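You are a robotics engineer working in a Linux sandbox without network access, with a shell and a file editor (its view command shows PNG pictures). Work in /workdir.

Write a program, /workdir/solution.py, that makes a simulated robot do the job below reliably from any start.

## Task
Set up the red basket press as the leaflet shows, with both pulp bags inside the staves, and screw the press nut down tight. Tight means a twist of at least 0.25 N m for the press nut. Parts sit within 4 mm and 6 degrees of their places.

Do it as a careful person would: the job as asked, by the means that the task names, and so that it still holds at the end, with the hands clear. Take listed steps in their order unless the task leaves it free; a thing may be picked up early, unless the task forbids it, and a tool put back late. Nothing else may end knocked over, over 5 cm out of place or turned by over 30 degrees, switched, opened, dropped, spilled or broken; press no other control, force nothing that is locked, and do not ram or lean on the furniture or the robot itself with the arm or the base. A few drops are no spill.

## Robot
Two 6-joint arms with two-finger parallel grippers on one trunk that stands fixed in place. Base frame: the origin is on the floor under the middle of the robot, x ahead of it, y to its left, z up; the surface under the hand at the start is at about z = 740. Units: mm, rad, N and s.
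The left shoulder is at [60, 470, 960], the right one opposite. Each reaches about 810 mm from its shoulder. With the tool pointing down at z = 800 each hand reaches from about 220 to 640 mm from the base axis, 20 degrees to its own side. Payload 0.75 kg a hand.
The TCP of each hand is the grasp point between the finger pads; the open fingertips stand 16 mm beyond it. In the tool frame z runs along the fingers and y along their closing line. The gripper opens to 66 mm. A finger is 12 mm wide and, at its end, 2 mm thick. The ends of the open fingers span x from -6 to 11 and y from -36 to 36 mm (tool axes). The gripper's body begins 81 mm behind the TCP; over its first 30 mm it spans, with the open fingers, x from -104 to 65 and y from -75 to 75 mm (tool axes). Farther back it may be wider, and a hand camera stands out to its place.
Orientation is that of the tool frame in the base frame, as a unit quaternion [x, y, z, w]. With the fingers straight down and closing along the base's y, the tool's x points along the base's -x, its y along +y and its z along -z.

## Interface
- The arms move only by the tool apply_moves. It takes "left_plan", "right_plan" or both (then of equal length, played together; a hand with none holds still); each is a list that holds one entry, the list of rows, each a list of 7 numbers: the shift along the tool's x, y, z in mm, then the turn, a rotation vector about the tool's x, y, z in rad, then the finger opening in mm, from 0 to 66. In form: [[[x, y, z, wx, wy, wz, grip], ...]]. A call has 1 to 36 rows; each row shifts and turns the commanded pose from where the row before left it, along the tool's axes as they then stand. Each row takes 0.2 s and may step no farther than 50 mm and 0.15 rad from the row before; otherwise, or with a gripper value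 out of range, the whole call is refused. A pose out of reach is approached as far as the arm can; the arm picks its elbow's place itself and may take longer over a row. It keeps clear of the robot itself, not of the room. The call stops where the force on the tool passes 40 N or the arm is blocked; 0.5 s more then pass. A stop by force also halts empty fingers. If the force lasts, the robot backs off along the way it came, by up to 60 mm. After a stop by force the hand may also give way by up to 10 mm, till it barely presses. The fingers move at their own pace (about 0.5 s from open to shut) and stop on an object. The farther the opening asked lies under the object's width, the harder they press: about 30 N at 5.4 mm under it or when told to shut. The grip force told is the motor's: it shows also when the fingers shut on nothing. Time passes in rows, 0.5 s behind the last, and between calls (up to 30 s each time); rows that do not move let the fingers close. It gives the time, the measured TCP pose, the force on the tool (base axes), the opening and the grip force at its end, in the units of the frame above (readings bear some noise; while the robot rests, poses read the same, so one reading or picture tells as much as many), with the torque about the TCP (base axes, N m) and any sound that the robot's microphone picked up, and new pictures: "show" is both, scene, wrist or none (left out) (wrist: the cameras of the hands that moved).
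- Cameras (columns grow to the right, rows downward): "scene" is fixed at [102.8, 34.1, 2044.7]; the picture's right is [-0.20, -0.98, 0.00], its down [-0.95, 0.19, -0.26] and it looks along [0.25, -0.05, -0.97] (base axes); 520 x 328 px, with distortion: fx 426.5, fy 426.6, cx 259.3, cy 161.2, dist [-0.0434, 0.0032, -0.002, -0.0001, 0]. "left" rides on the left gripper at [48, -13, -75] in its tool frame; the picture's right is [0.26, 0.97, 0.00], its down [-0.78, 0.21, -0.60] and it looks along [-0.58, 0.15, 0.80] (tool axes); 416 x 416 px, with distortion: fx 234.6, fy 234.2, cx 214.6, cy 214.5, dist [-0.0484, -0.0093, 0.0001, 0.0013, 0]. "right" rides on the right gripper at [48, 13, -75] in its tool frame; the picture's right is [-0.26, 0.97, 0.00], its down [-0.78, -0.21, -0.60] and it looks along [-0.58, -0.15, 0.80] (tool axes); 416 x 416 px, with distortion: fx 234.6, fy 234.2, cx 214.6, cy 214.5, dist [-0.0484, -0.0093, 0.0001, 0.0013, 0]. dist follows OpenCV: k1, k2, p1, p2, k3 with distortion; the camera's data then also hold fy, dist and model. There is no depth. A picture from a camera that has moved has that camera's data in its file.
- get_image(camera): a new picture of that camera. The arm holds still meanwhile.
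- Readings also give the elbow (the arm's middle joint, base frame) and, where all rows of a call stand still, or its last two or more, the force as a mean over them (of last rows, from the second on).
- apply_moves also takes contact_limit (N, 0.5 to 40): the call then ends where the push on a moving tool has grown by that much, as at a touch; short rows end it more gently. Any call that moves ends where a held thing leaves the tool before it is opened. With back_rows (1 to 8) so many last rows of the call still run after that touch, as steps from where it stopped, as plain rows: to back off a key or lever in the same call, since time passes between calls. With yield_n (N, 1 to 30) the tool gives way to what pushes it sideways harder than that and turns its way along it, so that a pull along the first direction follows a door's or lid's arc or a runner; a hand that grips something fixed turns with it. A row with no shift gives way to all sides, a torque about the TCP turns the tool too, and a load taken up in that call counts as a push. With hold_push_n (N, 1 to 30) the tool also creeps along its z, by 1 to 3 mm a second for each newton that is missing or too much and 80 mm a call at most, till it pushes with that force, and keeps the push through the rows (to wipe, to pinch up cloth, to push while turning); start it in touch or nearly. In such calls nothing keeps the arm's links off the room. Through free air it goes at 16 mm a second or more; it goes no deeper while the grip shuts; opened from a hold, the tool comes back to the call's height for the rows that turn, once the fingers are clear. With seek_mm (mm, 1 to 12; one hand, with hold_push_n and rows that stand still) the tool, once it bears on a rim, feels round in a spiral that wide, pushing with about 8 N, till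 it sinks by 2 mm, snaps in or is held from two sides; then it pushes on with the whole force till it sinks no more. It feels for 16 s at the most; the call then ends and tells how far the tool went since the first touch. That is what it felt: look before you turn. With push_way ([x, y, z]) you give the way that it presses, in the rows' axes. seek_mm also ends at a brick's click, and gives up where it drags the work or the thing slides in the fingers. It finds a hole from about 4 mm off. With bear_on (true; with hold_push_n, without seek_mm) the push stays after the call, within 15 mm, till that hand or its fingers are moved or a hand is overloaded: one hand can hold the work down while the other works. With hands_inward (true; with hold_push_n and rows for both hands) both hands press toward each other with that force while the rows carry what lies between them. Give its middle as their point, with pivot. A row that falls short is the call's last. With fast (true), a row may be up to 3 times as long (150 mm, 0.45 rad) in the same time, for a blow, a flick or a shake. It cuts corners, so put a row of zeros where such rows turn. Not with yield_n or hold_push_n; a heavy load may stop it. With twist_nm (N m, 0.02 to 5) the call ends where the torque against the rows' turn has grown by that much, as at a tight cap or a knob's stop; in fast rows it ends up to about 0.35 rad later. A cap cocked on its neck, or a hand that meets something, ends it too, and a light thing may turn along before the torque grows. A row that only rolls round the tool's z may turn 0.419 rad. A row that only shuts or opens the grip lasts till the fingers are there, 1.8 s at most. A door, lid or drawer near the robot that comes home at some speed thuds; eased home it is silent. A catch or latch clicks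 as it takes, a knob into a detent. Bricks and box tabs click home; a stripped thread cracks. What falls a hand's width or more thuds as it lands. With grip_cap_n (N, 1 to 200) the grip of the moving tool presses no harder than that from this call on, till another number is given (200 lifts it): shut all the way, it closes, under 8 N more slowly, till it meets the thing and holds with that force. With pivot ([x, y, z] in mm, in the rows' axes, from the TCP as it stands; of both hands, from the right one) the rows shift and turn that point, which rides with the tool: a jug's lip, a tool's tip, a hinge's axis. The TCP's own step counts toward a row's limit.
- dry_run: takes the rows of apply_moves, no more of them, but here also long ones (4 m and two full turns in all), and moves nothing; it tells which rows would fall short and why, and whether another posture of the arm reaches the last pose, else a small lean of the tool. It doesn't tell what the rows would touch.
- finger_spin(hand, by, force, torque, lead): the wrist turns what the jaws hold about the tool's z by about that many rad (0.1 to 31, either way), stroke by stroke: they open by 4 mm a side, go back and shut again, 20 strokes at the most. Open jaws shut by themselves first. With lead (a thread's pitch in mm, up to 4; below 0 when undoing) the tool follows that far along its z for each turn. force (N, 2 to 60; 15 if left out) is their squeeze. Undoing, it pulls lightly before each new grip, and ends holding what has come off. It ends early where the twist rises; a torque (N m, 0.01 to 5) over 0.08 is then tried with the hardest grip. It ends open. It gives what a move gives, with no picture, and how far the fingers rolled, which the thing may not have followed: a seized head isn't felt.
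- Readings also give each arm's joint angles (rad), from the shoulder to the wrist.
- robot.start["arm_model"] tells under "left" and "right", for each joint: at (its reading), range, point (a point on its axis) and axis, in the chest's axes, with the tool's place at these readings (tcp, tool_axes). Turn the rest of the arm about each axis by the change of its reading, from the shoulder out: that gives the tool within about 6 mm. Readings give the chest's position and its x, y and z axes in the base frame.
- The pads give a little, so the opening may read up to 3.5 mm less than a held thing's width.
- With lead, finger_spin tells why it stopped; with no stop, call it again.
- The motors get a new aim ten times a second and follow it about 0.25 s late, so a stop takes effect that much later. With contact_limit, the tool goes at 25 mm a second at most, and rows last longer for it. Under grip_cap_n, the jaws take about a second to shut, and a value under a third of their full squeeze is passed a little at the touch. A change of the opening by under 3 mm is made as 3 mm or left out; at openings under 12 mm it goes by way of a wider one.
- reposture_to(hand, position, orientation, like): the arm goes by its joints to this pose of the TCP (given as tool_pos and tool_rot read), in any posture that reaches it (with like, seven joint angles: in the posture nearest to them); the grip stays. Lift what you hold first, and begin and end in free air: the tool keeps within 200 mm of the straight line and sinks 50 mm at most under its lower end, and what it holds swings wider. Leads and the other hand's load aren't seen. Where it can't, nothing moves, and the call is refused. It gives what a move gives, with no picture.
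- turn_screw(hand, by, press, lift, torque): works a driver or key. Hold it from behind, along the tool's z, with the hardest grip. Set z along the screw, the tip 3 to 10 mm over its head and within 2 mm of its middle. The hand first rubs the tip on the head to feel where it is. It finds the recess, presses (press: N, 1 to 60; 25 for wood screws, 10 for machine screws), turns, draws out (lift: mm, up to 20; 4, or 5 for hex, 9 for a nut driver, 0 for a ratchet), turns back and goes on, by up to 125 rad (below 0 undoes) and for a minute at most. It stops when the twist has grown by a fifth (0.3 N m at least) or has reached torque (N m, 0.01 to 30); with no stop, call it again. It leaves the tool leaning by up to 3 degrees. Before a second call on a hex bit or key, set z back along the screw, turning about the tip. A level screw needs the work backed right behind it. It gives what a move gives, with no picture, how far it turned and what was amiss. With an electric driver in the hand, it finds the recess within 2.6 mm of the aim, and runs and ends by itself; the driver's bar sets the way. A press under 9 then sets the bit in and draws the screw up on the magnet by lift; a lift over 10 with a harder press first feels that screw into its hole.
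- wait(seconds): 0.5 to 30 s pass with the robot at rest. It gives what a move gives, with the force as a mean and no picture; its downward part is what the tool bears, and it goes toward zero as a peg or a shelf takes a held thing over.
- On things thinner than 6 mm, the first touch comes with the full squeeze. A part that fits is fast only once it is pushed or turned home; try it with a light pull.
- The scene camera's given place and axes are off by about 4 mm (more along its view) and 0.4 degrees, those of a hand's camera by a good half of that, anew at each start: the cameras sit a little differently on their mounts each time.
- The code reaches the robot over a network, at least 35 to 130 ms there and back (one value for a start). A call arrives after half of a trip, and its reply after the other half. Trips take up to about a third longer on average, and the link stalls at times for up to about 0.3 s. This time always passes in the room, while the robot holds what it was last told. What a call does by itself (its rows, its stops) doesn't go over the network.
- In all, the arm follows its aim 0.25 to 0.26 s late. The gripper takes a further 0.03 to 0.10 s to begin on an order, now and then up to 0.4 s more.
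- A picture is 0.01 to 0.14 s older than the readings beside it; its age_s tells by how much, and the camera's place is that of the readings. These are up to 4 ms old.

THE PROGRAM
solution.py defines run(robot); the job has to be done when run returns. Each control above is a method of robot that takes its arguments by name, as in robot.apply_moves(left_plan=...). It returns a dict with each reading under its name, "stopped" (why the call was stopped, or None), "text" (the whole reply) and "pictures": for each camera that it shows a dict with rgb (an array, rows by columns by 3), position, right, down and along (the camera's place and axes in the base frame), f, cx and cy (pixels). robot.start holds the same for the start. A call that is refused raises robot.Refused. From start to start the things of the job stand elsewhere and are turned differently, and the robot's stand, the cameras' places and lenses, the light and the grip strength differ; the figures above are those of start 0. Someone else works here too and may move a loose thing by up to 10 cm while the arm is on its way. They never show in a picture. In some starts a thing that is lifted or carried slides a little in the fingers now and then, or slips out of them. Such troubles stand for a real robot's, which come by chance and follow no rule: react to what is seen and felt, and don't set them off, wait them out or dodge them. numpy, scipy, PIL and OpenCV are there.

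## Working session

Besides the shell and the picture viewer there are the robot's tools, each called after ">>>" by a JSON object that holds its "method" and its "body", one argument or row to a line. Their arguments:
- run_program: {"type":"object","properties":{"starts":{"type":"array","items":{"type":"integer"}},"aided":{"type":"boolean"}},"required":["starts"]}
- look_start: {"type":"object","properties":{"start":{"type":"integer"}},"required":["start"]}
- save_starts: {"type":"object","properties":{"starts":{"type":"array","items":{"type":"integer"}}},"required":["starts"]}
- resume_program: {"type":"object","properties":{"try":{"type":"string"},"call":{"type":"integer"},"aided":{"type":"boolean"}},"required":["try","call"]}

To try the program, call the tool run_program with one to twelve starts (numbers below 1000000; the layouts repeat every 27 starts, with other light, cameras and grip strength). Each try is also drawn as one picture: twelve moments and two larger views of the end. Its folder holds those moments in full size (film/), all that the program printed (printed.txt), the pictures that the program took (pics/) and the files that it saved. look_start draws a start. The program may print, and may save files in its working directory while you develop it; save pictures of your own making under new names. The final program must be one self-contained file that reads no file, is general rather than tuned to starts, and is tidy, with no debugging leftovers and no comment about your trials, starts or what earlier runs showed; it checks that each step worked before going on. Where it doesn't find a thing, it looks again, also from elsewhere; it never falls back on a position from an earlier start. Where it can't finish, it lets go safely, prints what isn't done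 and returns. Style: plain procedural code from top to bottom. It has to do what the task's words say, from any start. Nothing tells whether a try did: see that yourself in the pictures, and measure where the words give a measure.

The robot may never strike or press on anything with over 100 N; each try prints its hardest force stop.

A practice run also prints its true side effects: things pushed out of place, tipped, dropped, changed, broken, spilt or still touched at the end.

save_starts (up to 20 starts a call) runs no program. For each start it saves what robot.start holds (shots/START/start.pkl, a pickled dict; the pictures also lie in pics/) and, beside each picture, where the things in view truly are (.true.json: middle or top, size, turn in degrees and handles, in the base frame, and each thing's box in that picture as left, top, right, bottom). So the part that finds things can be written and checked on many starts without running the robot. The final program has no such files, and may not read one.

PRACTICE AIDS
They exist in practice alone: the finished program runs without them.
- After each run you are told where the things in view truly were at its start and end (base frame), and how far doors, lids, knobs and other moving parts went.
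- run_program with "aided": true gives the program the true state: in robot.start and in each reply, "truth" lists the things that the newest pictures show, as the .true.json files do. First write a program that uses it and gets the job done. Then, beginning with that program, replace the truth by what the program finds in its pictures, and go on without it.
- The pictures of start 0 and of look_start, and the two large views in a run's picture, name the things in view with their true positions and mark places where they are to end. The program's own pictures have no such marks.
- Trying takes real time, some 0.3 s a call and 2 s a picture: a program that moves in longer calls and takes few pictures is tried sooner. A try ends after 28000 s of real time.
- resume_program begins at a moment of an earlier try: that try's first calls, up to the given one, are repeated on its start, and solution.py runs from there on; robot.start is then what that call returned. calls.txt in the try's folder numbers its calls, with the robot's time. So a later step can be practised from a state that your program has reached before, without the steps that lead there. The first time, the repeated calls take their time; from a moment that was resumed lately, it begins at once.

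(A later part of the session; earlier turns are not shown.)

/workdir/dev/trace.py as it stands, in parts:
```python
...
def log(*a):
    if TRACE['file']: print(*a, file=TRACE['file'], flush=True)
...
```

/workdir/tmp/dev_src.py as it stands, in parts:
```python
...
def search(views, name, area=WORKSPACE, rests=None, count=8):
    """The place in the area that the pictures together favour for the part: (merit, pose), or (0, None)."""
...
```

>>> {"method": "run_program", "body": {
  "starts": [0,2,3,8,11,13,14,19,24,25,26,16]
}}

```text
start 0: the program ran to its end; ended at 56 s after 25 calls; force stops 0; side effects: none; picture: runs/030_start0/film.png
truly, at the start (base frame, mm): oak stave middle [411.0, 277.0, 803.0], turned -94.0 degrees; oak stave middle [407.0, 227.0, 803.0], turned -94.0 degrees; oak stave middle [404.0, 177.0, 803.0], turned -94.0 degrees; oak stave middle [477.0, 272.0, 803.0], turned -94.0 degrees; oak stave middle [473.0, 222.0, 803.0], turned -94.0 degrees; oak stave middle [470.0, 172.0, 803.0], turned -94.0 degrees; oak stave middle [543.0, 267.0, 803.0], turned -94.0 degrees; oak stave middle [539.0, 217.0, 803.0], turned -94.0 degrees; oak stave middle [535.0, 168.0, 803.0], turned -94.0 degrees; oak stave middle [608.0, 263.0, 803.0], turned -94.0 degrees; oak stave middle [605.0, 213.0, 803.0], turned -94.0 degrees; oak stave middle [601.0, 163.0, 803.0], turned -94.0 degrees; pulp bag middle [466.0, 80.0, 775.0], turned -166.0 degrees; pulp bag middle [310.0, -55.0, 775.0], turned -52.0 degrees; iron hoop middle [559.0, -224.0, 751.0], turned 7.0 degrees; pressing plate middle [393.0, -203.0, 765.0], turned 99.0 degrees
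truly, at the end (base frame, mm): oak stave middle [411.0, 277.0, 803.0], turned -94.0 degrees; oak stave middle [407.0, 227.0, 803.0], turned -94.0 degrees; oak stave middle [404.0, 177.0, 803.0], turned -94.0 degrees; oak stave middle [477.0, 272.0, 803.0], turned -94.0 degrees; oak stave middle [473.0, 222.0, 803.0], turned -94.0 degrees; oak stave middle [470.0, 172.0, 803.0], turned -94.0 degrees; oak stave middle [543.0, 267.0, 803.0], turned -94.0 degrees; oak stave middle [539.0, 217.0, 803.0], turned -94.0 degrees; oak stave middle [535.0, 168.0, 803.0], turned -94.0 degrees; oak stave middle [608.0, 263.0, 803.0], turned -94.0 degrees; oak stave middle [605.0, 213.0, 803.0], turned -94.0 degrees; oak stave middle [601.0, 163.0, 803.0], turned -94.0 degrees; pulp bag middle [466.0, 80.0, 775.0], turned -166.0 degrees; pulp bag middle [310.0, -55.0, 775.0], turned -52.0 degrees; iron hoop middle [559.0, -224.0, 751.0], turned 7.0 degrees; pressing plate middle [393.0, -203.0, 765.0], turned 99.0 degrees

start 2: the program ran to its end; ended at 56 s after 25 calls; force stops 0; side effects: none; picture: runs/030_start2/film.png
truly, at the start (base frame, mm): oak stave middle [447.0, 329.0, 803.0], turned -93.0 degrees; oak stave middle [444.0, 279.0, 803.0], turned -93.0 degrees; oak stave middle [442.0, 229.0, 803.0], turned -93.0 degrees; oak stave middle [513.0, 325.0, 803.0], turned -93.0 degrees; oak stave middle [510.0, 275.0, 803.0], turned -93.0 degrees; oak stave middle [507.0, 225.0, 803.0], turned -93.0 degrees; oak stave middle [579.0, 321.0, 803.0], turned -93.0 degrees; oak stave middle [576.0, 271.0, 803.0], turned -93.0 degrees; oak stave middle [573.0, 222.0, 803.0], turned -93.0 degrees; oak stave middle [645.0, 317.0, 803.0],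 turned -93.0 degrees; oak stave middle [642.0, 268.0, 803.0], turned -93.0 degrees; oak stave middle [639.0, 218.0, 803.0], turned -93.0 degrees; pulp bag middle [354.0, 124.0, 775.0], turned -136.0 degrees; pulp bag middle [351.0, -8.0, 775.0], turned 14.0 degrees; iron hoop middle [547.0, -160.0, 751.0], turned -110.0 degrees; pressing plate middle [390.0, -185.0, 765.0], turned -8.0 degrees
truly, at the end (base frame, mm): oak stave middle [447.0, 329.0, 803.0], turned -93.0 degrees; oak stave middle [444.0, 279.0, 803.0], turned -93.0 degrees; oak stave middle [442.0, 229.0, 803.0], turned -93.0 degrees; oak stave middle [513.0, 325.0, 803.0], turned -93.0 degrees; oak stave middle [510.0, 275.0, 803.0], turned -93.0 degrees; oak stave middle [507.0, 225.0, 803.0], turned -93.0 degrees; oak stave middle [579.0, 321.0, 803.0], turned -93.0 degrees; oak stave middle [576.0, 271.0, 803.0], turned -93.0 degrees; oak stave middle [573.0, 222.0, 803.0], turned -93.0 degrees; oak stave middle [645.0, 317.0, 803.0], turned -93.0 degrees; oak stave middle [642.0, 268.0, 803.0], turned -93.0 degrees; oak stave middle [639.0, 218.0, 803.0], turned -93.0 degrees; pulp bag middle [354.0, 124.0, 775.0], turned -136.0 degrees; pulp bag middle [351.0, -8.0, 775.0], turned 14.0 degrees; iron hoop middle [547.0, -160.0, 751.0], turned -110.0 degrees; pressing plate middle [390.0, -185.0, 765.0], turned -8.0 degrees

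start 3: the program ran to its end; ended at 62 s after 25 calls; force stops 0; side effects: none; picture: runs/030_start3/film.png
truly, at the start (base frame, mm): oak stave middle [452.0, 268.0, 803.0], turned -67.0 degrees; oak stave middle [471.0, 221.0, 803.0], turned -67.0 degrees; oak stave middle [491.0, 175.0, 803.0], turned -67.0 degrees; oak stave middle [513.0, 293.0, 803.0], turned -67.0 degrees; oak stave middle [532.0, 247.0, 803.0], turned -67.0 degrees; oak stave middle [552.0, 201.0, 803.0], turned -67.0 degrees; oak stave middle [574.0, 319.0, 803.0], turned -67.0 degrees; oak stave middle [593.0, 272.0, 803.0], turned -67.0 degrees; oak stave middle [613.0, 226.0, 803.0], turned -67.0 degrees; oak stave middle [635.0, 344.0, 803.0], turned -67.0 degrees; oak stave middle [654.0, 298.0, 803.0], turned -67.0 degrees; oak stave middle [673.0, 252.0, 803.0], turned -67.0 degrees; pulp bag middle [323.0, 114.0, 775.0], turned 168.0 degrees; pulp bag middle [334.0, -87.0, 775.0], turned -55.0 degrees; iron hoop middle [503.0, -186.0, 751.0], turned 76.0 degrees; pressing plate middle [342.0, -212.0, 765.0], turned -98.0 degrees
truly, at the end (base frame, mm): oak stave middle [452.0, 268.0, 803.0], turned -67.0 degrees; oak stave middle [471.0, 221.0, 803.0], turned -67.0 degrees; oak stave middle [491.0, 175.0, 803.0], turned -67.0 degrees; oak stave middle [513.0, 293.0, 803.0], turned -67.0 degrees; oak stave middle [532.0, 247.0, 803.0], turned -67.0 degrees; oak stave middle [552.0, 201.0, 803.0], turned -67.0 degrees; oak stave middle [574.0, 319.0, 803.0], turned -67.0 degrees; oak stave middle [593.0, 272.0, 803.0], turned -67.0 degrees; oak stave middle [613.0, 226.0, 803.0], turned -67.0 degrees; oak stave middle [635.0, 344.0, 803.0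], turned -67.0 degrees; oak stave middle [654.0, 298.0, 803.0], turned -67.0 degrees; oak stave middle [673.0, 252.0, 803.0], turned -67.0 degrees; pulp bag middle [323.0, 114.0, 775.0], turned 168.0 degrees; pulp bag middle [334.0, -87.0, 775.0], turned -55.0 degrees; iron hoop middle [503.0, -186.0, 751.0], turned 76.0 degrees; pressing plate middle [342.0, -212.0, 765.0], turned -98.0 degrees

start 8: the program ran to its end; ended at 59 s after 25 calls; force stops 0; side effects: none; picture: runs/030_start8/film.png
truly, at the start (base frame, mm): oak stave middle [425.0, 323.0, 803.0], turned -86.0 degrees; oak stave middle [429.0, 273.0, 803.0], turned -86.0 degrees; oak stave middle [432.0, 223.0, 803.0], turned -86.0 degrees; oak stave middle [491.0, 327.0, 803.0], turned -86.0 degrees; oak stave middle [495.0, 277.0, 803.0], turned -86.0 degrees; oak stave middle [498.0, 227.0, 803.0], turned -86.0 degrees; oak stave middle [557.0, 331.0, 803.0], turned -86.0 degrees; oak stave middle [560.0, 282.0, 803.0], turned -86.0 degrees; oak stave middle [564.0, 232.0, 803.0], turned -86.0 degrees; oak stave middle [623.0, 336.0, 803.0], turned -86.0 degrees; oak stave middle [626.0, 286.0, 803.0], turned -86.0 degrees; oak stave middle [630.0, 236.0, 803.0], turned -86.0 degrees; pulp bag middle [348.0, 133.0, 775.0], turned -27.0 degrees; pulp bag middle [269.0, -3.0, 775.0], turned 74.0 degrees; iron hoop middle [430.0, -205.0, 751.0], turned 8.0 degrees; pressing plate middle [280.0, -213.0, 765.0], turned -7.0 degrees
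truly, at the end (base frame, mm): oak stave middle [425.0, 323.0, 803.0], turned -86.0 degrees; oak stave middle [429.0, 273.0, 803.0], turned -86.0 degrees; oak stave middle [432.0, 223.0, 803.0], turned -86.0 degrees; oak stave middle [491.0, 327.0, 803.0], turned -86.0 degrees; oak stave middle [495.0, 277.0, 803.0], turned -86.0 degrees; oak stave middle [498.0, 227.0, 803.0], turned -86.0 degrees; oak stave middle [557.0, 331.0, 803.0], turned -86.0 degrees; oak stave middle [560.0, 282.0, 803.0], turned -86.0 degrees; oak stave middle [564.0, 232.0, 803.0], turned -86.0 degrees; oak stave middle [623.0, 336.0, 803.0], turned -86.0 degrees; oak stave middle [626.0, 286.0, 803.0], turned -86.0 degrees; oak stave middle [630.0, 236.0, 803.0], turned -86.0 degrees; pulp bag middle [348.0, 133.0, 775.0], turned -27.0 degrees; pulp bag middle [269.0, -3.0, 775.0], turned 74.0 degrees; iron hoop middle [430.0, -205.0, 751.0], turned 8.0 degrees; pressing plate middle [280.0, -213.0, 765.0], turned -7.0 degrees

start 11: the program ran to its end; ended at 52 s after 25 calls; force stops 0; side effects: none; picture: runs/030_start11/film.png
truly, at the start (base frame, mm): oak stave middle [363.0, 219.0, 803.0], turned -81.0 degrees; oak stave middle [371.0, 170.0, 803.0], turned -81.0 degrees; oak stave middle [378.0, 120.0, 803.0], turned -81.0 degrees; oak stave middle [428.0, 229.0, 803.0], turned -81.0 degrees; oak stave middle [436.0, 180.0, 803.0], turned -81.0 degrees; oak stave middle [444.0, 131.0, 803.0], turned -81.0 degrees; oak stave middle [493.0, 240.0, 803.0], turned -81.0 degrees; oak stave middle [501.0, 190.0, 803.0], turned -81.0 degrees; oak stave middle [509.0, 141.0, 803.0], turned -81.0 degrees; oak stave middle [559.0, 250.0, 803.0],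 turned -81.0 degrees; oak stave middle [566.0, 201.0, 803.0], turned -81.0 degrees; oak stave middle [574.0, 151.0, 803.0], turned -81.0 degrees; pulp bag middle [314.0, -118.0, 775.0], turned -147.0 degrees; pulp bag middle [321.0, -372.0, 775.0], turned -7.0 degrees; iron hoop middle [539.0, -271.0, 751.0], turned 82.0 degrees; pressing plate middle [339.0, -257.0, 765.0], turned -28.0 degrees
truly, at the end (base frame, mm): oak stave middle [363.0, 219.0, 803.0], turned -81.0 degrees; oak stave middle [371.0, 170.0, 803.0], turned -81.0 degrees; oak stave middle [378.0, 120.0, 803.0], turned -81.0 degrees; oak stave middle [428.0, 229.0, 803.0], turned -81.0 degrees; oak stave middle [436.0, 180.0, 803.0], turned -81.0 degrees; oak stave middle [444.0, 131.0, 803.0], turned -81.0 degrees; oak stave middle [493.0, 240.0, 803.0], turned -81.0 degrees; oak stave middle [501.0, 190.0, 803.0], turned -81.0 degrees; oak stave middle [509.0, 141.0, 803.0], turned -81.0 degrees; oak stave middle [559.0, 250.0, 803.0], turned -81.0 degrees; oak stave middle [566.0, 201.0, 803.0], turned -81.0 degrees; oak stave middle [574.0, 151.0, 803.0], turned -81.0 degrees; pulp bag middle [314.0, -118.0, 775.0], turned -147.0 degrees; pulp bag middle [321.0, -372.0, 775.0], turned -7.0 degrees; iron hoop middle [539.0, -271.0, 751.0], turned 82.0 degrees; pressing plate middle [339.0, -257.0, 765.0], turned -28.0 degrees

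start 13: the program ran to its end; ended at 60 s after 25 calls; force stops 0; side effects: none; picture: runs/030_start13/film.png
truly, at the start (base frame, mm): oak stave middle [411.0, 288.0, 803.0], turned -95.0 degrees; oak stave middle [407.0, 238.0, 803.0], turned -95.0 degrees; oak stave middle [402.0, 189.0, 803.0], turned -95.0 degrees; oak stave middle [477.0, 282.0, 803.0], turned -95.0 degrees; oak stave middle [473.0, 233.0, 803.0], turned -95.0 degrees; oak stave middle [468.0, 183.0, 803.0], turned -95.0 degrees; oak stave middle [543.0, 277.0, 803.0], turned -95.0 degrees; oak stave middle [538.0, 227.0, 803.0], turned -95.0 degrees; oak stave middle [534.0, 177.0, 803.0], turned -95.0 degrees; oak stave middle [608.0, 271.0, 803.0], turned -95.0 degrees; oak stave middle [604.0, 221.0, 803.0], turned -95.0 degrees; oak stave middle [600.0, 171.0, 803.0], turned -95.0 degrees; pulp bag middle [415.0, 66.0, 775.0], turned 0.0 degrees; pulp bag middle [407.0, -25.0, 775.0], turned -104.0 degrees; iron hoop middle [639.0, -168.0, 751.0], turned 13.0 degrees; pressing plate middle [481.0, -201.0, 765.0], turned -175.0 degrees
truly, at the end (base frame, mm): oak stave middle [411.0, 288.0, 803.0], turned -95.0 degrees; oak stave middle [407.0, 238.0, 803.0], turned -95.0 degrees; oak stave middle [402.0, 189.0, 803.0], turned -95.0 degrees; oak stave middle [477.0, 282.0, 803.0], turned -95.0 degrees; oak stave middle [473.0, 233.0, 803.0], turned -95.0 degrees; oak stave middle [468.0, 183.0, 803.0], turned -95.0 degrees; oak stave middle [543.0, 277.0, 803.0], turned -95.0 degrees; oak stave middle [538.0, 227.0, 803.0], turned -95.0 degrees; oak stave middle [534.0, 177.0, 803.0], turned -95.0 degrees; oak stave middle [608.0, 271.0, 803.0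], turned -95.0 degrees; oak stave middle [604.0, 221.0, 803.0], turned -95.0 degrees; oak stave middle [600.0, 171.0, 803.0], turned -95.0 degrees; pulp bag middle [415.0, 66.0, 775.0], turned 0.0 degrees; pulp bag middle [407.0, -25.0, 775.0], turned -104.0 degrees; iron hoop middle [639.0, -168.0, 751.0], turned 13.0 degrees; pressing plate middle [481.0, -201.0, 765.0], turned -175.0 degrees

start 14: the program ran to its end; ended at 62 s after 25 calls; force stops 0; side effects: none; picture: runs/030_start14/film.png
truly, at the start (base frame, mm): oak stave middle [352.0, 110.0, 803.0], turned -81.0 degrees; oak stave middle [360.0, 60.0, 803.0], turned -81.0 degrees; oak stave middle [369.0, 11.0, 803.0], turned -81.0 degrees; oak stave middle [418.0, 120.0, 803.0], turned -81.0 degrees; oak stave middle [426.0, 71.0, 803.0], turned -81.0 degrees; oak stave middle [434.0, 22.0, 803.0], turned -81.0 degrees; oak stave middle [483.0, 131.0, 803.0], turned -81.0 degrees; oak stave middle [491.0, 82.0, 803.0], turned -81.0 degrees; oak stave middle [499.0, 32.0, 803.0], turned -81.0 degrees; oak stave middle [548.0, 142.0, 803.0], turned -81.0 degrees; oak stave middle [556.0, 93.0, 803.0], turned -81.0 degrees; oak stave middle [564.0, 43.0, 803.0], turned -81.0 degrees; pulp bag middle [288.0, 136.0, 775.0], turned -99.0 degrees; pulp bag middle [310.0, -162.0, 775.0], turned 58.0 degrees; iron hoop middle [531.0, -321.0, 751.0], turned -158.0 degrees; pressing plate middle [336.0, -376.0, 765.0], turned -141.0 degrees
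truly, at the end (base frame, mm): oak stave middle [352.0, 110.0, 803.0], turned -81.0 degrees; oak stave middle [360.0, 60.0, 803.0], turned -81.0 degrees; oak stave middle [369.0, 11.0, 803.0], turned -81.0 degrees; oak stave middle [418.0, 120.0, 803.0], turned -81.0 degrees; oak stave middle [426.0, 71.0, 803.0], turned -81.0 degrees; oak stave middle [434.0, 22.0, 803.0], turned -81.0 degrees; oak stave middle [483.0, 131.0, 803.0], turned -81.0 degrees; oak stave middle [491.0, 82.0, 803.0], turned -81.0 degrees; oak stave middle [499.0, 32.0, 803.0], turned -81.0 degrees; oak stave middle [548.0, 142.0, 803.0], turned -81.0 degrees; oak stave middle [556.0, 93.0, 803.0], turned -81.0 degrees; oak stave middle [564.0, 43.0, 803.0], turned -81.0 degrees; pulp bag middle [288.0, 136.0, 775.0], turned -99.0 degrees; pulp bag middle [310.0, -162.0, 775.0], turned 58.0 degrees; iron hoop middle [531.0, -321.0, 751.0], turned -158.0 degrees; pressing plate middle [336.0, -376.0, 765.0], turned -141.0 degrees

start 19: the program ran to its end; ended at 58 s after 25 calls; force stops 0; side effects: none; picture: runs/030_start19/film.png
truly, at the start (base frame, mm): oak stave middle [416.0, 361.0, 803.0], turned -61.0 degrees; oak stave middle [440.0, 317.0, 803.0], turned -61.0 degrees; oak stave middle [464.0, 273.0, 803.0], turned -61.0 degrees; oak stave middle [474.0, 393.0, 803.0], turned -61.0 degrees; oak stave middle [498.0, 349.0, 803.0], turned -61.0 degrees; oak stave middle [522.0, 305.0, 803.0], turned -61.0 degrees; oak stave middle [531.0, 425.0, 803.0], turned -61.0 degrees; oak stave middle [556.0, 381.0, 803.0], turned -61.0 degrees; oak stave middle [580.0, 337.0, 803.0], turned -61.0 degrees; oak stave middle [589.0, 457.0, 803.0],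 turned -61.0 degrees; oak stave middle [613.0, 413.0, 803.0], turned -61.0 degrees; oak stave middle [638.0, 369.0, 803.0], turned -61.0 degrees; pulp bag middle [356.0, 177.0, 775.0], turned 34.0 degrees; pulp bag middle [268.0, 172.0, 775.0], turned 88.0 degrees; iron hoop middle [522.0, -88.0, 751.0], turned 157.0 degrees; pressing plate middle [338.0, -51.0, 765.0], turned 86.0 degrees
truly, at the end (base frame, mm): oak stave middle [416.0, 361.0, 803.0], turned -61.0 degrees; oak stave middle [440.0, 317.0, 803.0], turned -61.0 degrees; oak stave middle [464.0, 273.0, 803.0], turned -61.0 degrees; oak stave middle [474.0, 393.0, 803.0], turned -61.0 degrees; oak stave middle [498.0, 349.0, 803.0], turned -61.0 degrees; oak stave middle [522.0, 305.0, 803.0], turned -61.0 degrees; oak stave middle [531.0, 425.0, 803.0], turned -61.0 degrees; oak stave middle [556.0, 381.0, 803.0], turned -61.0 degrees; oak stave middle [580.0, 337.0, 803.0], turned -61.0 degrees; oak stave middle [589.0, 457.0, 803.0], turned -61.0 degrees; oak stave middle [613.0, 413.0, 803.0], turned -61.0 degrees; oak stave middle [638.0, 369.0, 803.0], turned -61.0 degrees; pulp bag middle [356.0, 177.0, 775.0], turned 34.0 degrees; pulp bag middle [268.0, 172.0, 775.0], turned 88.0 degrees; iron hoop middle [522.0, -88.0, 751.0], turned 157.0 degrees; pressing plate middle [338.0, -51.0, 765.0], turned 86.0 degrees

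start 24: the program ran to its end; ended at 57 s after 25 calls; force stops 0; side effects: none; picture: runs/030_start24/film.png
truly, at the start (base frame, mm): oak stave middle [465.0, 406.0, 803.0], turned -111.0 degrees; oak stave middle [447.0, 359.0, 803.0], turned -111.0 degrees; oak stave middle [428.0, 313.0, 803.0], turned -111.0 degrees; oak stave middle [526.0, 382.0, 803.0], turned -111.0 degrees; oak stave middle [508.0, 336.0, 803.0], turned -111.0 degrees; oak stave middle [490.0, 289.0, 803.0], turned -111.0 degrees; oak stave middle [588.0, 358.0, 803.0], turned -111.0 degrees; oak stave middle [570.0, 312.0, 803.0], turned -111.0 degrees; oak stave middle [551.0, 265.0, 803.0], turned -111.0 degrees; oak stave middle [649.0, 334.0, 803.0], turned -111.0 degrees; oak stave middle [631.0, 288.0, 803.0], turned -111.0 degrees; oak stave middle [613.0, 241.0, 803.0], turned -111.0 degrees; pulp bag middle [395.0, 117.0, 775.0], turned 48.0 degrees; pulp bag middle [350.0, -1.0, 775.0], turned -175.0 degrees; iron hoop middle [562.0, -120.0, 751.0], turned -74.0 degrees; pressing plate middle [345.0, -179.0, 765.0], turned 174.0 degrees
truly, at the end (base frame, mm): oak stave middle [465.0, 406.0, 803.0], turned -111.0 degrees; oak stave middle [447.0, 359.0, 803.0], turned -111.0 degrees; oak stave middle [428.0, 313.0, 803.0], turned -111.0 degrees; oak stave middle [526.0, 382.0, 803.0], turned -111.0 degrees; oak stave middle [508.0, 336.0, 803.0], turned -111.0 degrees; oak stave middle [490.0, 289.0, 803.0], turned -111.0 degrees; oak stave middle [588.0, 358.0, 803.0], turned -111.0 degrees; oak stave middle [570.0, 312.0, 803.0], turned -111.0 degrees; oak stave middle [551.0, 265.0, 803.0], turned -111.0 degrees; oak stave middle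 [649.0, 334.0, 803.0], turned -111.0 degrees; oak stave middle [631.0, 288.0, 803.0], turned -111.0 degrees; oak stave middle [613.0, 241.0, 803.0], turned -111.0 degrees; pulp bag middle [395.0, 117.0, 775.0], turned 48.0 degrees; pulp bag middle [350.0, -1.0, 775.0], turned -175.0 degrees; iron hoop middle [562.0, -120.0, 751.0], turned -74.0 degrees; pressing plate middle [345.0, -179.0, 765.0], turned 174.0 degrees

start 25: the program ran to its end; ended at 62 s after 25 calls; force stops 0; side effects: none; picture: runs/030_start25/film.png
truly, at the start (base frame, mm): oak stave middle [309.0, 327.0, 803.0], turned -98.0 degrees; oak stave middle [302.0, 278.0, 803.0], turned -98.0 degrees; oak stave middle [295.0, 228.0, 803.0], turned -98.0 degrees; oak stave middle [375.0, 318.0, 803.0], turned -98.0 degrees; oak stave middle [367.0, 269.0, 803.0], turned -98.0 degrees; oak stave middle [360.0, 219.0, 803.0], turned -98.0 degrees; oak stave middle [440.0, 309.0, 803.0], turned -98.0 degrees; oak stave middle [433.0, 259.0, 803.0], turned -98.0 degrees; oak stave middle [426.0, 210.0, 803.0], turned -98.0 degrees; oak stave middle [505.0, 299.0, 803.0], turned -98.0 degrees; oak stave middle [498.0, 250.0, 803.0], turned -98.0 degrees; oak stave middle [491.0, 200.0, 803.0], turned -98.0 degrees; pulp bag middle [590.0, 125.0, 775.0], turned -109.0 degrees; pulp bag middle [325.0, 91.0, 775.0], turned 0.0 degrees; iron hoop middle [519.0, -159.0, 751.0], turned 46.0 degrees; pressing plate middle [338.0, -172.0, 765.0], turned -45.0 degrees
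truly, at the end (base frame, mm): oak stave middle [309.0, 327.0, 803.0], turned -98.0 degrees; oak stave middle [302.0, 278.0, 803.0], turned -98.0 degrees; oak stave middle [295.0, 228.0, 803.0], turned -98.0 degrees; oak stave middle [375.0, 318.0, 803.0], turned -98.0 degrees; oak stave middle [367.0, 269.0, 803.0], turned -98.0 degrees; oak stave middle [360.0, 219.0, 803.0], turned -98.0 degrees; oak stave middle [440.0, 309.0, 803.0], turned -98.0 degrees; oak stave middle [433.0, 259.0, 803.0], turned -98.0 degrees; oak stave middle [426.0, 210.0, 803.0], turned -98.0 degrees; oak stave middle [505.0, 299.0, 803.0], turned -98.0 degrees; oak stave middle [498.0, 250.0, 803.0], turned -98.0 degrees; oak stave middle [491.0, 200.0, 803.0], turned -98.0 degrees; pulp bag middle [590.0, 125.0, 775.0], turned -109.0 degrees; pulp bag middle [325.0, 91.0, 775.0], turned 0.0 degrees; iron hoop middle [519.0, -159.0, 751.0], turned 46.0 degrees; pressing plate middle [338.0, -172.0, 765.0], turned -45.0 degrees

start 26: the program ran to its end; ended at 54 s after 25 calls; force stops 0; side effects: none; picture: runs/030_start26/film.png
truly, at the start (base frame, mm): oak stave middle [428.0, 195.0, 803.0], turned -111.0 degrees; oak stave middle [410.0, 149.0, 803.0], turned -111.0 degrees; oak stave middle [392.0, 102.0, 803.0], turned -111.0 degrees; oak stave middle [490.0, 172.0, 803.0], turned -111.0 degrees; oak stave middle [472.0, 125.0, 803.0], turned -111.0 degrees; oak stave middle [454.0, 78.0, 803.0], turned -111.0 degrees; oak stave middle [551.0, 148.0, 803.0], turned -111.0 degrees; oak stave middle [533.0, 101.0, 803.0], turned -111.0 degrees; oak stave middle [516.0, 55.0, 803.0], turned -111.0 degrees; oak stave middle [613.0, 124.0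, 803.0], turned -111.0 degrees; oak stave middle [595.0, 78.0, 803.0], turned -111.0 degrees; oak stave middle [577.0, 31.0, 803.0], turned -111.0 degrees; pulp bag middle [347.0, -89.0, 775.0], turned -10.0 degrees; pulp bag middle [361.0, -188.0, 775.0], turned -133.0 degrees; iron hoop middle [574.0, -385.0, 751.0], turned 94.0 degrees; pressing plate middle [380.0, -349.0, 765.0], turned 59.0 degrees
truly, at the end (base frame, mm): oak stave middle [428.0, 195.0, 803.0], turned -111.0 degrees; oak stave middle [410.0, 149.0, 803.0], turned -111.0 degrees; oak stave middle [392.0, 102.0, 803.0], turned -111.0 degrees; oak stave middle [490.0, 172.0, 803.0], turned -111.0 degrees; oak stave middle [472.0, 125.0, 803.0], turned -111.0 degrees; oak stave middle [454.0, 78.0, 803.0], turned -111.0 degrees; oak stave middle [551.0, 148.0, 803.0], turned -111.0 degrees; oak stave middle [533.0, 101.0, 803.0], turned -111.0 degrees; oak stave middle [516.0, 55.0, 803.0], turned -111.0 degrees; oak stave middle [613.0, 124.0, 803.0], turned -111.0 degrees; oak stave middle [595.0, 78.0, 803.0], turned -111.0 degrees; oak stave middle [577.0, 31.0, 803.0], turned -111.0 degrees; pulp bag middle [347.0, -89.0, 775.0], turned -10.0 degrees; pulp bag middle [361.0, -188.0, 775.0], turned -133.0 degrees; iron hoop middle [574.0, -385.0, 751.0], turned 94.0 degrees; pressing plate middle [380.0, -349.0, 765.0], turned 59.0 degrees

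start 16: the program ran to its end; ended at 56 s after 25 calls; force stops 0; side effects: none; picture: runs/030_start16/film.png
truly, at the start (base frame, mm): oak stave middle [353.0, 160.0, 803.0], turned -93.0 degrees; oak stave middle [351.0, 110.0, 803.0], turned -93.0 degrees; oak stave middle [349.0, 60.0, 803.0], turned -93.0 degrees; oak stave middle [419.0, 156.0, 803.0], turned -93.0 degrees; oak stave middle [417.0, 107.0, 803.0], turned -93.0 degrees; oak stave middle [415.0, 57.0, 803.0], turned -93.0 degrees; oak stave middle [485.0, 153.0, 803.0], turned -93.0 degrees; oak stave middle [483.0, 103.0, 803.0], turned -93.0 degrees; oak stave middle [481.0, 54.0, 803.0], turned -93.0 degrees; oak stave middle [551.0, 150.0, 803.0], turned -93.0 degrees; oak stave middle [549.0, 100.0, 803.0], turned -93.0 degrees; oak stave middle [546.0, 50.0, 803.0], turned -93.0 degrees; pulp bag middle [429.0, -58.0, 775.0], turned -104.0 degrees; pulp bag middle [363.0, -209.0, 775.0], turned -179.0 degrees; iron hoop middle [575.0, -306.0, 751.0], turned -105.0 degrees; pressing plate middle [384.0, -358.0, 765.0], turned 134.0 degrees
truly, at the end (base frame, mm): oak stave middle [353.0, 160.0, 803.0], turned -93.0 degrees; oak stave middle [351.0, 110.0, 803.0], turned -93.0 degrees; oak stave middle [349.0, 60.0, 803.0], turned -93.0 degrees; oak stave middle [419.0, 156.0, 803.0], turned -93.0 degrees; oak stave middle [417.0, 107.0, 803.0], turned -93.0 degrees; oak stave middle [415.0, 57.0, 803.0], turned -93.0 degrees; oak stave middle [485.0, 153.0, 803.0], turned -93.0 degrees; oak stave middle [483.0, 103.0, 803.0], turned -93.0 degrees; oak stave middle [481.0, 54.0, 803.0], turned -93.0 degrees; oak stave middle [551.0, 150.0, 803.0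], turned -93.0 degrees; oak stave middle [549.0, 100.0, 803.0], turned -93.0 degrees; oak stave middle [546.0, 50.0, 803.0], turned -93.0 degrees; pulp bag middle [429.0, -58.0, 775.0], turned -104.0 degrees; pulp bag middle [363.0, -209.0, 775.0], turned -179.0 degrees; iron hoop middle [575.0, -306.0, 751.0], turned -105.0 degrees; pressing plate middle [384.0, -358.0, 765.0], turned 134.0 degrees
```

```bash
cd /workdir; ls -l --time-style=full-iso runs/030_*/log.txt | awk '{print $7,$9}' | sort | cut -c1-8,19- | tr '\n' ' '; echo; python - <<'E'
import re,glob
for s in [0, 2, 3, 8, 11, 13, 14, 19, 24, 25, 26, 16]:
    t=open(f'runs/030_start{s}/log.txt').read()
    o=[]
    for m in re.finditer(r'find (\w+(?: \d)?) (\S+) (?:\(array\(\[ *(\S+?) *, *(\S+?) *,.*?\), (\S+)\)|None)',t):
        o.append('%s %s %s,%s/%s'%(m[1][:4],m[2][1:],*(round(float(m[i])) if m[i] else '-' for i in (3,4,5))))
    print(s,' | '.join(o),re.search(r'real.*',t)[0])
E
```

```text
00:41:52 runs/030_start11/log.txt 00:42:15 runs/030_start25/log.txt 00:42:17 runs/030_start24/log.txt 00:42:19 runs/030_start2/log.txt 00:42:20 runs/030_start14/log.txt 00:42:24 runs/030_start0/log.txt 00:42:36 runs/030_start19/log.txt 00:42:40 runs/030_start3/log.txt 00:42:42 runs/030_start26/log.txt 00:42:46 runs/030_start16/log.txt 00:42:47 runs/030_start13/log.txt 00:42:49 runs/030_start8/log.txt 
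0 leaf .38 683,-156/-1 | base .32 482,-42/0 | rack .27 519,229/-4 | hoop .28 568,-224/0 | plat .32 394,-207/0 | bag  .32 467,108/-77 | bag  .27 301,-64/39 | nut .22 354,-382/66 | wash .24 361,-297/0 | bloc .27 559,-390/70 real 238 cpu 38
2 leaf .35 690,-50/-7 | base .31 520,48/0 | rack .28 542,270/-3 | hoop .34 551,-160/0 | plat .38 401,-180/0 | bag  .4 360,-34/103 | bag  .39 340,143/-47 | nut .16 413,-316/32 | wash .25 490,-306/0 | bloc .3 589,-322/135 real 231 cpu 36
3 leaf .38 678,-120/-4 | base .31 476,6/0 | rack .3 571,267/22 | hoop .29 506,-188/0 | plat .38 338,-216/0 | bag  .36 332,139/-103 | bag  .35 316,-95/32 | nut .17 288,-330/30 | wash .27 438,-334/0 | bloc .28 583,-366/146 real 228 cpu 36
8 leaf .4 640,-32/-4 | base .33 474,3/0 | rack .29 531,282/4 | hoop .32 438,-206/0 | plat .36 279,-217/0 | bag  .38 342,113/62 | bag  .29 301,-5/161 | nut .05 433,-372/52 | wash .08 435,-375/0 | bloc .27 581,-324/157 real 239 cpu 43
11 leaf .29 664,-171/6 | base .33 469,-100/0 | rack .33 466,184/9 | hoop .32 543,-275/0 | plat .36 342,-260/0 | bag  .38 320,-401/83 | bag  .31 302,-97/-59 | nut .19 298,-493/60 | wash .21 506,-391/0 | bloc .3 742,-465/124 real 222 cpu 40
13 leaf .39 777,-101/-4 | base .16 577,-7/0 | rack .27 512,222/-5 | hoop .24 639,-167/0 | plat .3 479,-202/0 | bag  .39 420,34/93 | bag  .31 381,-19/-13 | nut .17 447,-337/43 | wash .19 544,-302/0 | bloc .25 688,-360/93 real 236 cpu 42
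14 leaf .39 667,-223/6 | base .29 467,-152/0 | rack .27 453,73/10 | hoop .26 536,-319/0 | plat .37 338,-380/0 | bag  .39 333,-178/147 | bag  .38 261,141/-8 | nut .14 286,-504/8 | wash .17 363,-490/0 | bloc .23 463,-515/24 real 250 cpu 41
19 leaf .4 666,-53/1 | base .32 475,109/0 | rack .29 532,372/29 | hoop .36 527,-87/0 | plat .37 339,-51/0 | bag  .38 301,180/179 | bag  .35 373,157/124 | nut .23 292,-252/-7 | wash .19 472,-229/0 | bloc .29 479,-311/94 real 268 cpu 48
24 leaf .38 689,-118/-8 | base .31 510,46/0 | rack .3 529,319/-21 | hoop .26 562,-128/0 | plat .36 348,-182/0 | bag  .39 416,94/138 | bag  .33 348,20/-86 | nut .19 379,-310/54 | wash .31 602,-273/0 | bloc .29 527,-357/74 real 230 cpu 36
25 leaf .34 655,-124/5 | base .34 466,-8/0 | rack .26 396,257/-8 | hoop .28 511,-165/0 | plat .36 331,-176/0 | bag  .41 324,64/90 | bag  .37 565,130/-16 | nut .27 593,-403/75 | wash .19 449,-362/0 | bloc .27 570,-317/69 real 248 cpu 42
26 leaf .31 701,-306/0 | base .28 524,-150/0 | rack .27 506,113/-21 | hoop .35 582,-386/0 | plat .36 387,-350/0 | bag  .37 347,-115/80 | bag  .38 336,-174/-42 | nut .16 339,-510/17 | wash .21 510,-540/0 | bloc .21 609,-257/93 real 253 cpu 43
16 leaf .39 677,-169/-1 | base .32 516,-145/0 | rack .32 446,110/-3 | hoop .28 573,-302/0 | plat .35 381,-358/0 | bag  .4 399,-51/-13 | bag  .33 359,-181/-91 | nut .21 342,-514/24 | wash .18 457,-483/0 | bloc .33 631,-454/59 real 239 cpu 42
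```

```bash
cd /workdir; ls; ls dev dev/src; wc -l dev/src/*; cat dev/build.py; cat dev/trace.py
```

```text
dev
pics
runs
shots
solution.py
start0
tmp
dev:
ba.py
build.py
crop.py
dl.py
e2.py
e3.py
e4.py
ex.py
k0.py
k1.py
kin.py
lg.sh
lib.py
m1.py
m2.py
m3.py
m4.py
m5.py
mesh.py
mont.py
mv.py
ov.py
parts.py
pf.py
src
t1.py
t2.py
t3.py
t4.py
t5.py
t6.py
trace.py
u1.py
u2.py
u3.py
u4.py
u5.py
u6.py

dev/src:
1_geometry.py
2_models.py
3_vision.py
4_search.py
5_motion.py
6_survey.py
7_grips.py
8_handling.py
9_run.py
  146 dev/src/1_geometry.py
  213 dev/src/2_models.py
  363 dev/src/3_vision.py
  132 dev/src/4_search.py
  332 dev/src/5_motion.py
   47 dev/src/6_survey.py
  160 dev/src/7_grips.py
  182 dev/src/8_handling.py
    7 dev/src/9_run.py
 1582 total
"""usage: build.py [final] [main.py]  -> solution.py (dev build keeps #D lines and adds dev/trace.py)"""
import sys,glob,re
final='final' in sys.argv[1:];extra=[a for a in sys.argv[1:] if a.endswith('.py')]
def source(final=False,extra=()):
    s=''.join(open(f).read() for f in sorted(glob.glob('/workdir/dev/src/*.py')))
    if final: return ''.join(l for l in s.splitlines(True) if not l.rstrip().endswith('#D'))
    return s+'\n\n'+open('/workdir/dev/trace.py').read()+''.join('\n\n'+open(f).read() for f in extra)
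if __name__=='__main__':
    s=source(final,extra);compile(s,'solution.py','exec');open('/workdir/solution.py','w').write(s);print(len(s.splitlines()),'lines')
import pickle, os, time, copy, gzip
np.set_printoptions(precision=2, suppress=True, linewidth=170)
TRACE = dict(file=None, calls=0, fits=[])
def log(*a):
    if TRACE['file']: print(*a, file=TRACE['file'], flush=True)
def trace_fit(view, name, fit):
    if fit is None: log('   fit', view['name'], name, None); return
    log('   fit', view['name'], name, 'n=%d sh=%.2f m=%.2f s=%.1f' % (fit['count'], fit['share'], fit['match'], fit['surprise']), fit['twist'] * [1, 1, 1, 57.3, 57.3, 57.3], 'sw %.2f' % TRACE['edges'][3][6], '' if convincing(fit) else 'NO')
    TRACE['fits'].append((TRACE['calls'], view['name'], name, fit['uv'].astype(np.float32), convincing(fit)))
def trace_edges(samples, found, residual, x): TRACE['edges'] = (samples, found, residual, x)
def trace_search(view, name, T, fit, merit):
    TRACE.setdefault('search', []).append((view['name'], name, T, fit['match'], fit['count'], merit, fit['uv']))
def trace_move(hand, rows, options, reply):
    a = ARMS[hand]
    log('   move#%d' % TRACE['calls'], hand, len(rows), 'lag', ((a['aim'] - a['q']) * 1000).round(1), 'at', where(hand)[:3, 3].round(1), 'F', np.array(reply[hand + '_ft_force']), 'gap', reply[hand + '_finger_gap'], options or '', ('STOP ' + str(reply['stopped'])) if reply['stopped'] else '')
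class Tap:
    def __init__(s, robot): s.robot = robot; s.start = robot.start; s.Refused = robot.Refused; s.log = []
    def __getattr__(s, name):
        def call(**k):
            r = getattr(s.robot, name)(**k); TRACE['calls'] += 1
            s.log.append((TRACE['calls'], name, k, {a: b for a, b in r.items() if a != 'pictures'}))
            if r.get('pictures'): checkpoint('pic', r); log('  picture #%d' % TRACE['calls'], list(r['pictures']))
            t = r.get('text', '')
            if name != 'apply_moves' and name != 'get_image' or 'sound' in t or 'heard' in t: log('   text:', ' | '.join(l for l in t.splitlines() if not l.startswith(('left_', 'right_', 'chest', 't:'))))
            return r
        return call
def checkpoint(tag, reply=None):
    now = {k: v for k, v in NOW.items() if k not in ('robot', 'reply', 'cov', 'views')}
    pics = {k: dict(p, rgb=None) for k, p in reply['pictures'].items()} if reply else None
    with gzip.open('ck/%s%04d.gz' % (tag, TRACE['calls']), 'wb', 1) as f: pickle.dump((THINGS, ARMS, now, NOW['cov'] if tag != 'pic' else NOW['cov'].astype(np.float32), pics, TRACE['calls']), f)
    if tag != 'pic': log('CHECKPOINT', tag, TRACE['calls'])
def restore(path):
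    t, a, n, cov, pics, calls = pickle.load(gzip.open(path))
    THINGS.clear(); THINGS.update(t); ARMS.clear(); ARMS.update(a); NOW.update(n, cov=cov.astype(float)); TRACE['calls'] = calls
    return pics
def traced(robot, main):
    os.makedirs('ck', exist_ok=True); TRACE.update(file=open('log.txt', 'w'), calls=0, fits=[]); tap = Tap(robot); t0 = time.time(); c0 = time.process_time()
    try: main(tap)
    except Exception:
        import traceback; log(traceback.format_exc()); print(traceback.format_exc()[-600:])
    finally:
        log('END calls', TRACE['calls'], 'real %.0f cpu %.0f' % (time.time() - t0, time.process_time() - c0)); checkpoint('end')
        pickle.dump((tap.log, TRACE['fits']), open('calls.pkl', 'wb'))
def resume(robot, path):
    restore('/workdir/runs/' + path); NOW.update(robot=robot); note_readings(robot.start)
    for a in ARMS.values(): a.setdefault('sense', None)
def brief(plan):
    t = lambda G: 't%d d%d' % (round(np.arccos(-G[2, 2]) / DEG * -np.sign(G[2, 0] + 1e-9)), round(110 - apply(G, PAD)[2]))
    log('PLAN', plan['name'], plan['hand'], 'cost %.1f' % plan['cost'], t(plan['grip']), plan['width'], *((t(plan['take']), plan['take_width'], plan['meeting'][:3, 3]) if 'take' in plan else ()))
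def state(tag):
    name, seat, turn = NOW['job']; v = to_twist(inverse(where('base') @ seat) @ where(name) @ inverse(turn))
    H = relative(name, 'base')[1]
    log('== ', tag, (v * [1, 1, 1, 57.3, 57.3, 57.3]).round(1), 'sd', np.sqrt(np.diag(H @ NOW['cov'] @ H.T)) * [1, 1, 1, 57.3, 57.3, 57.3])
```

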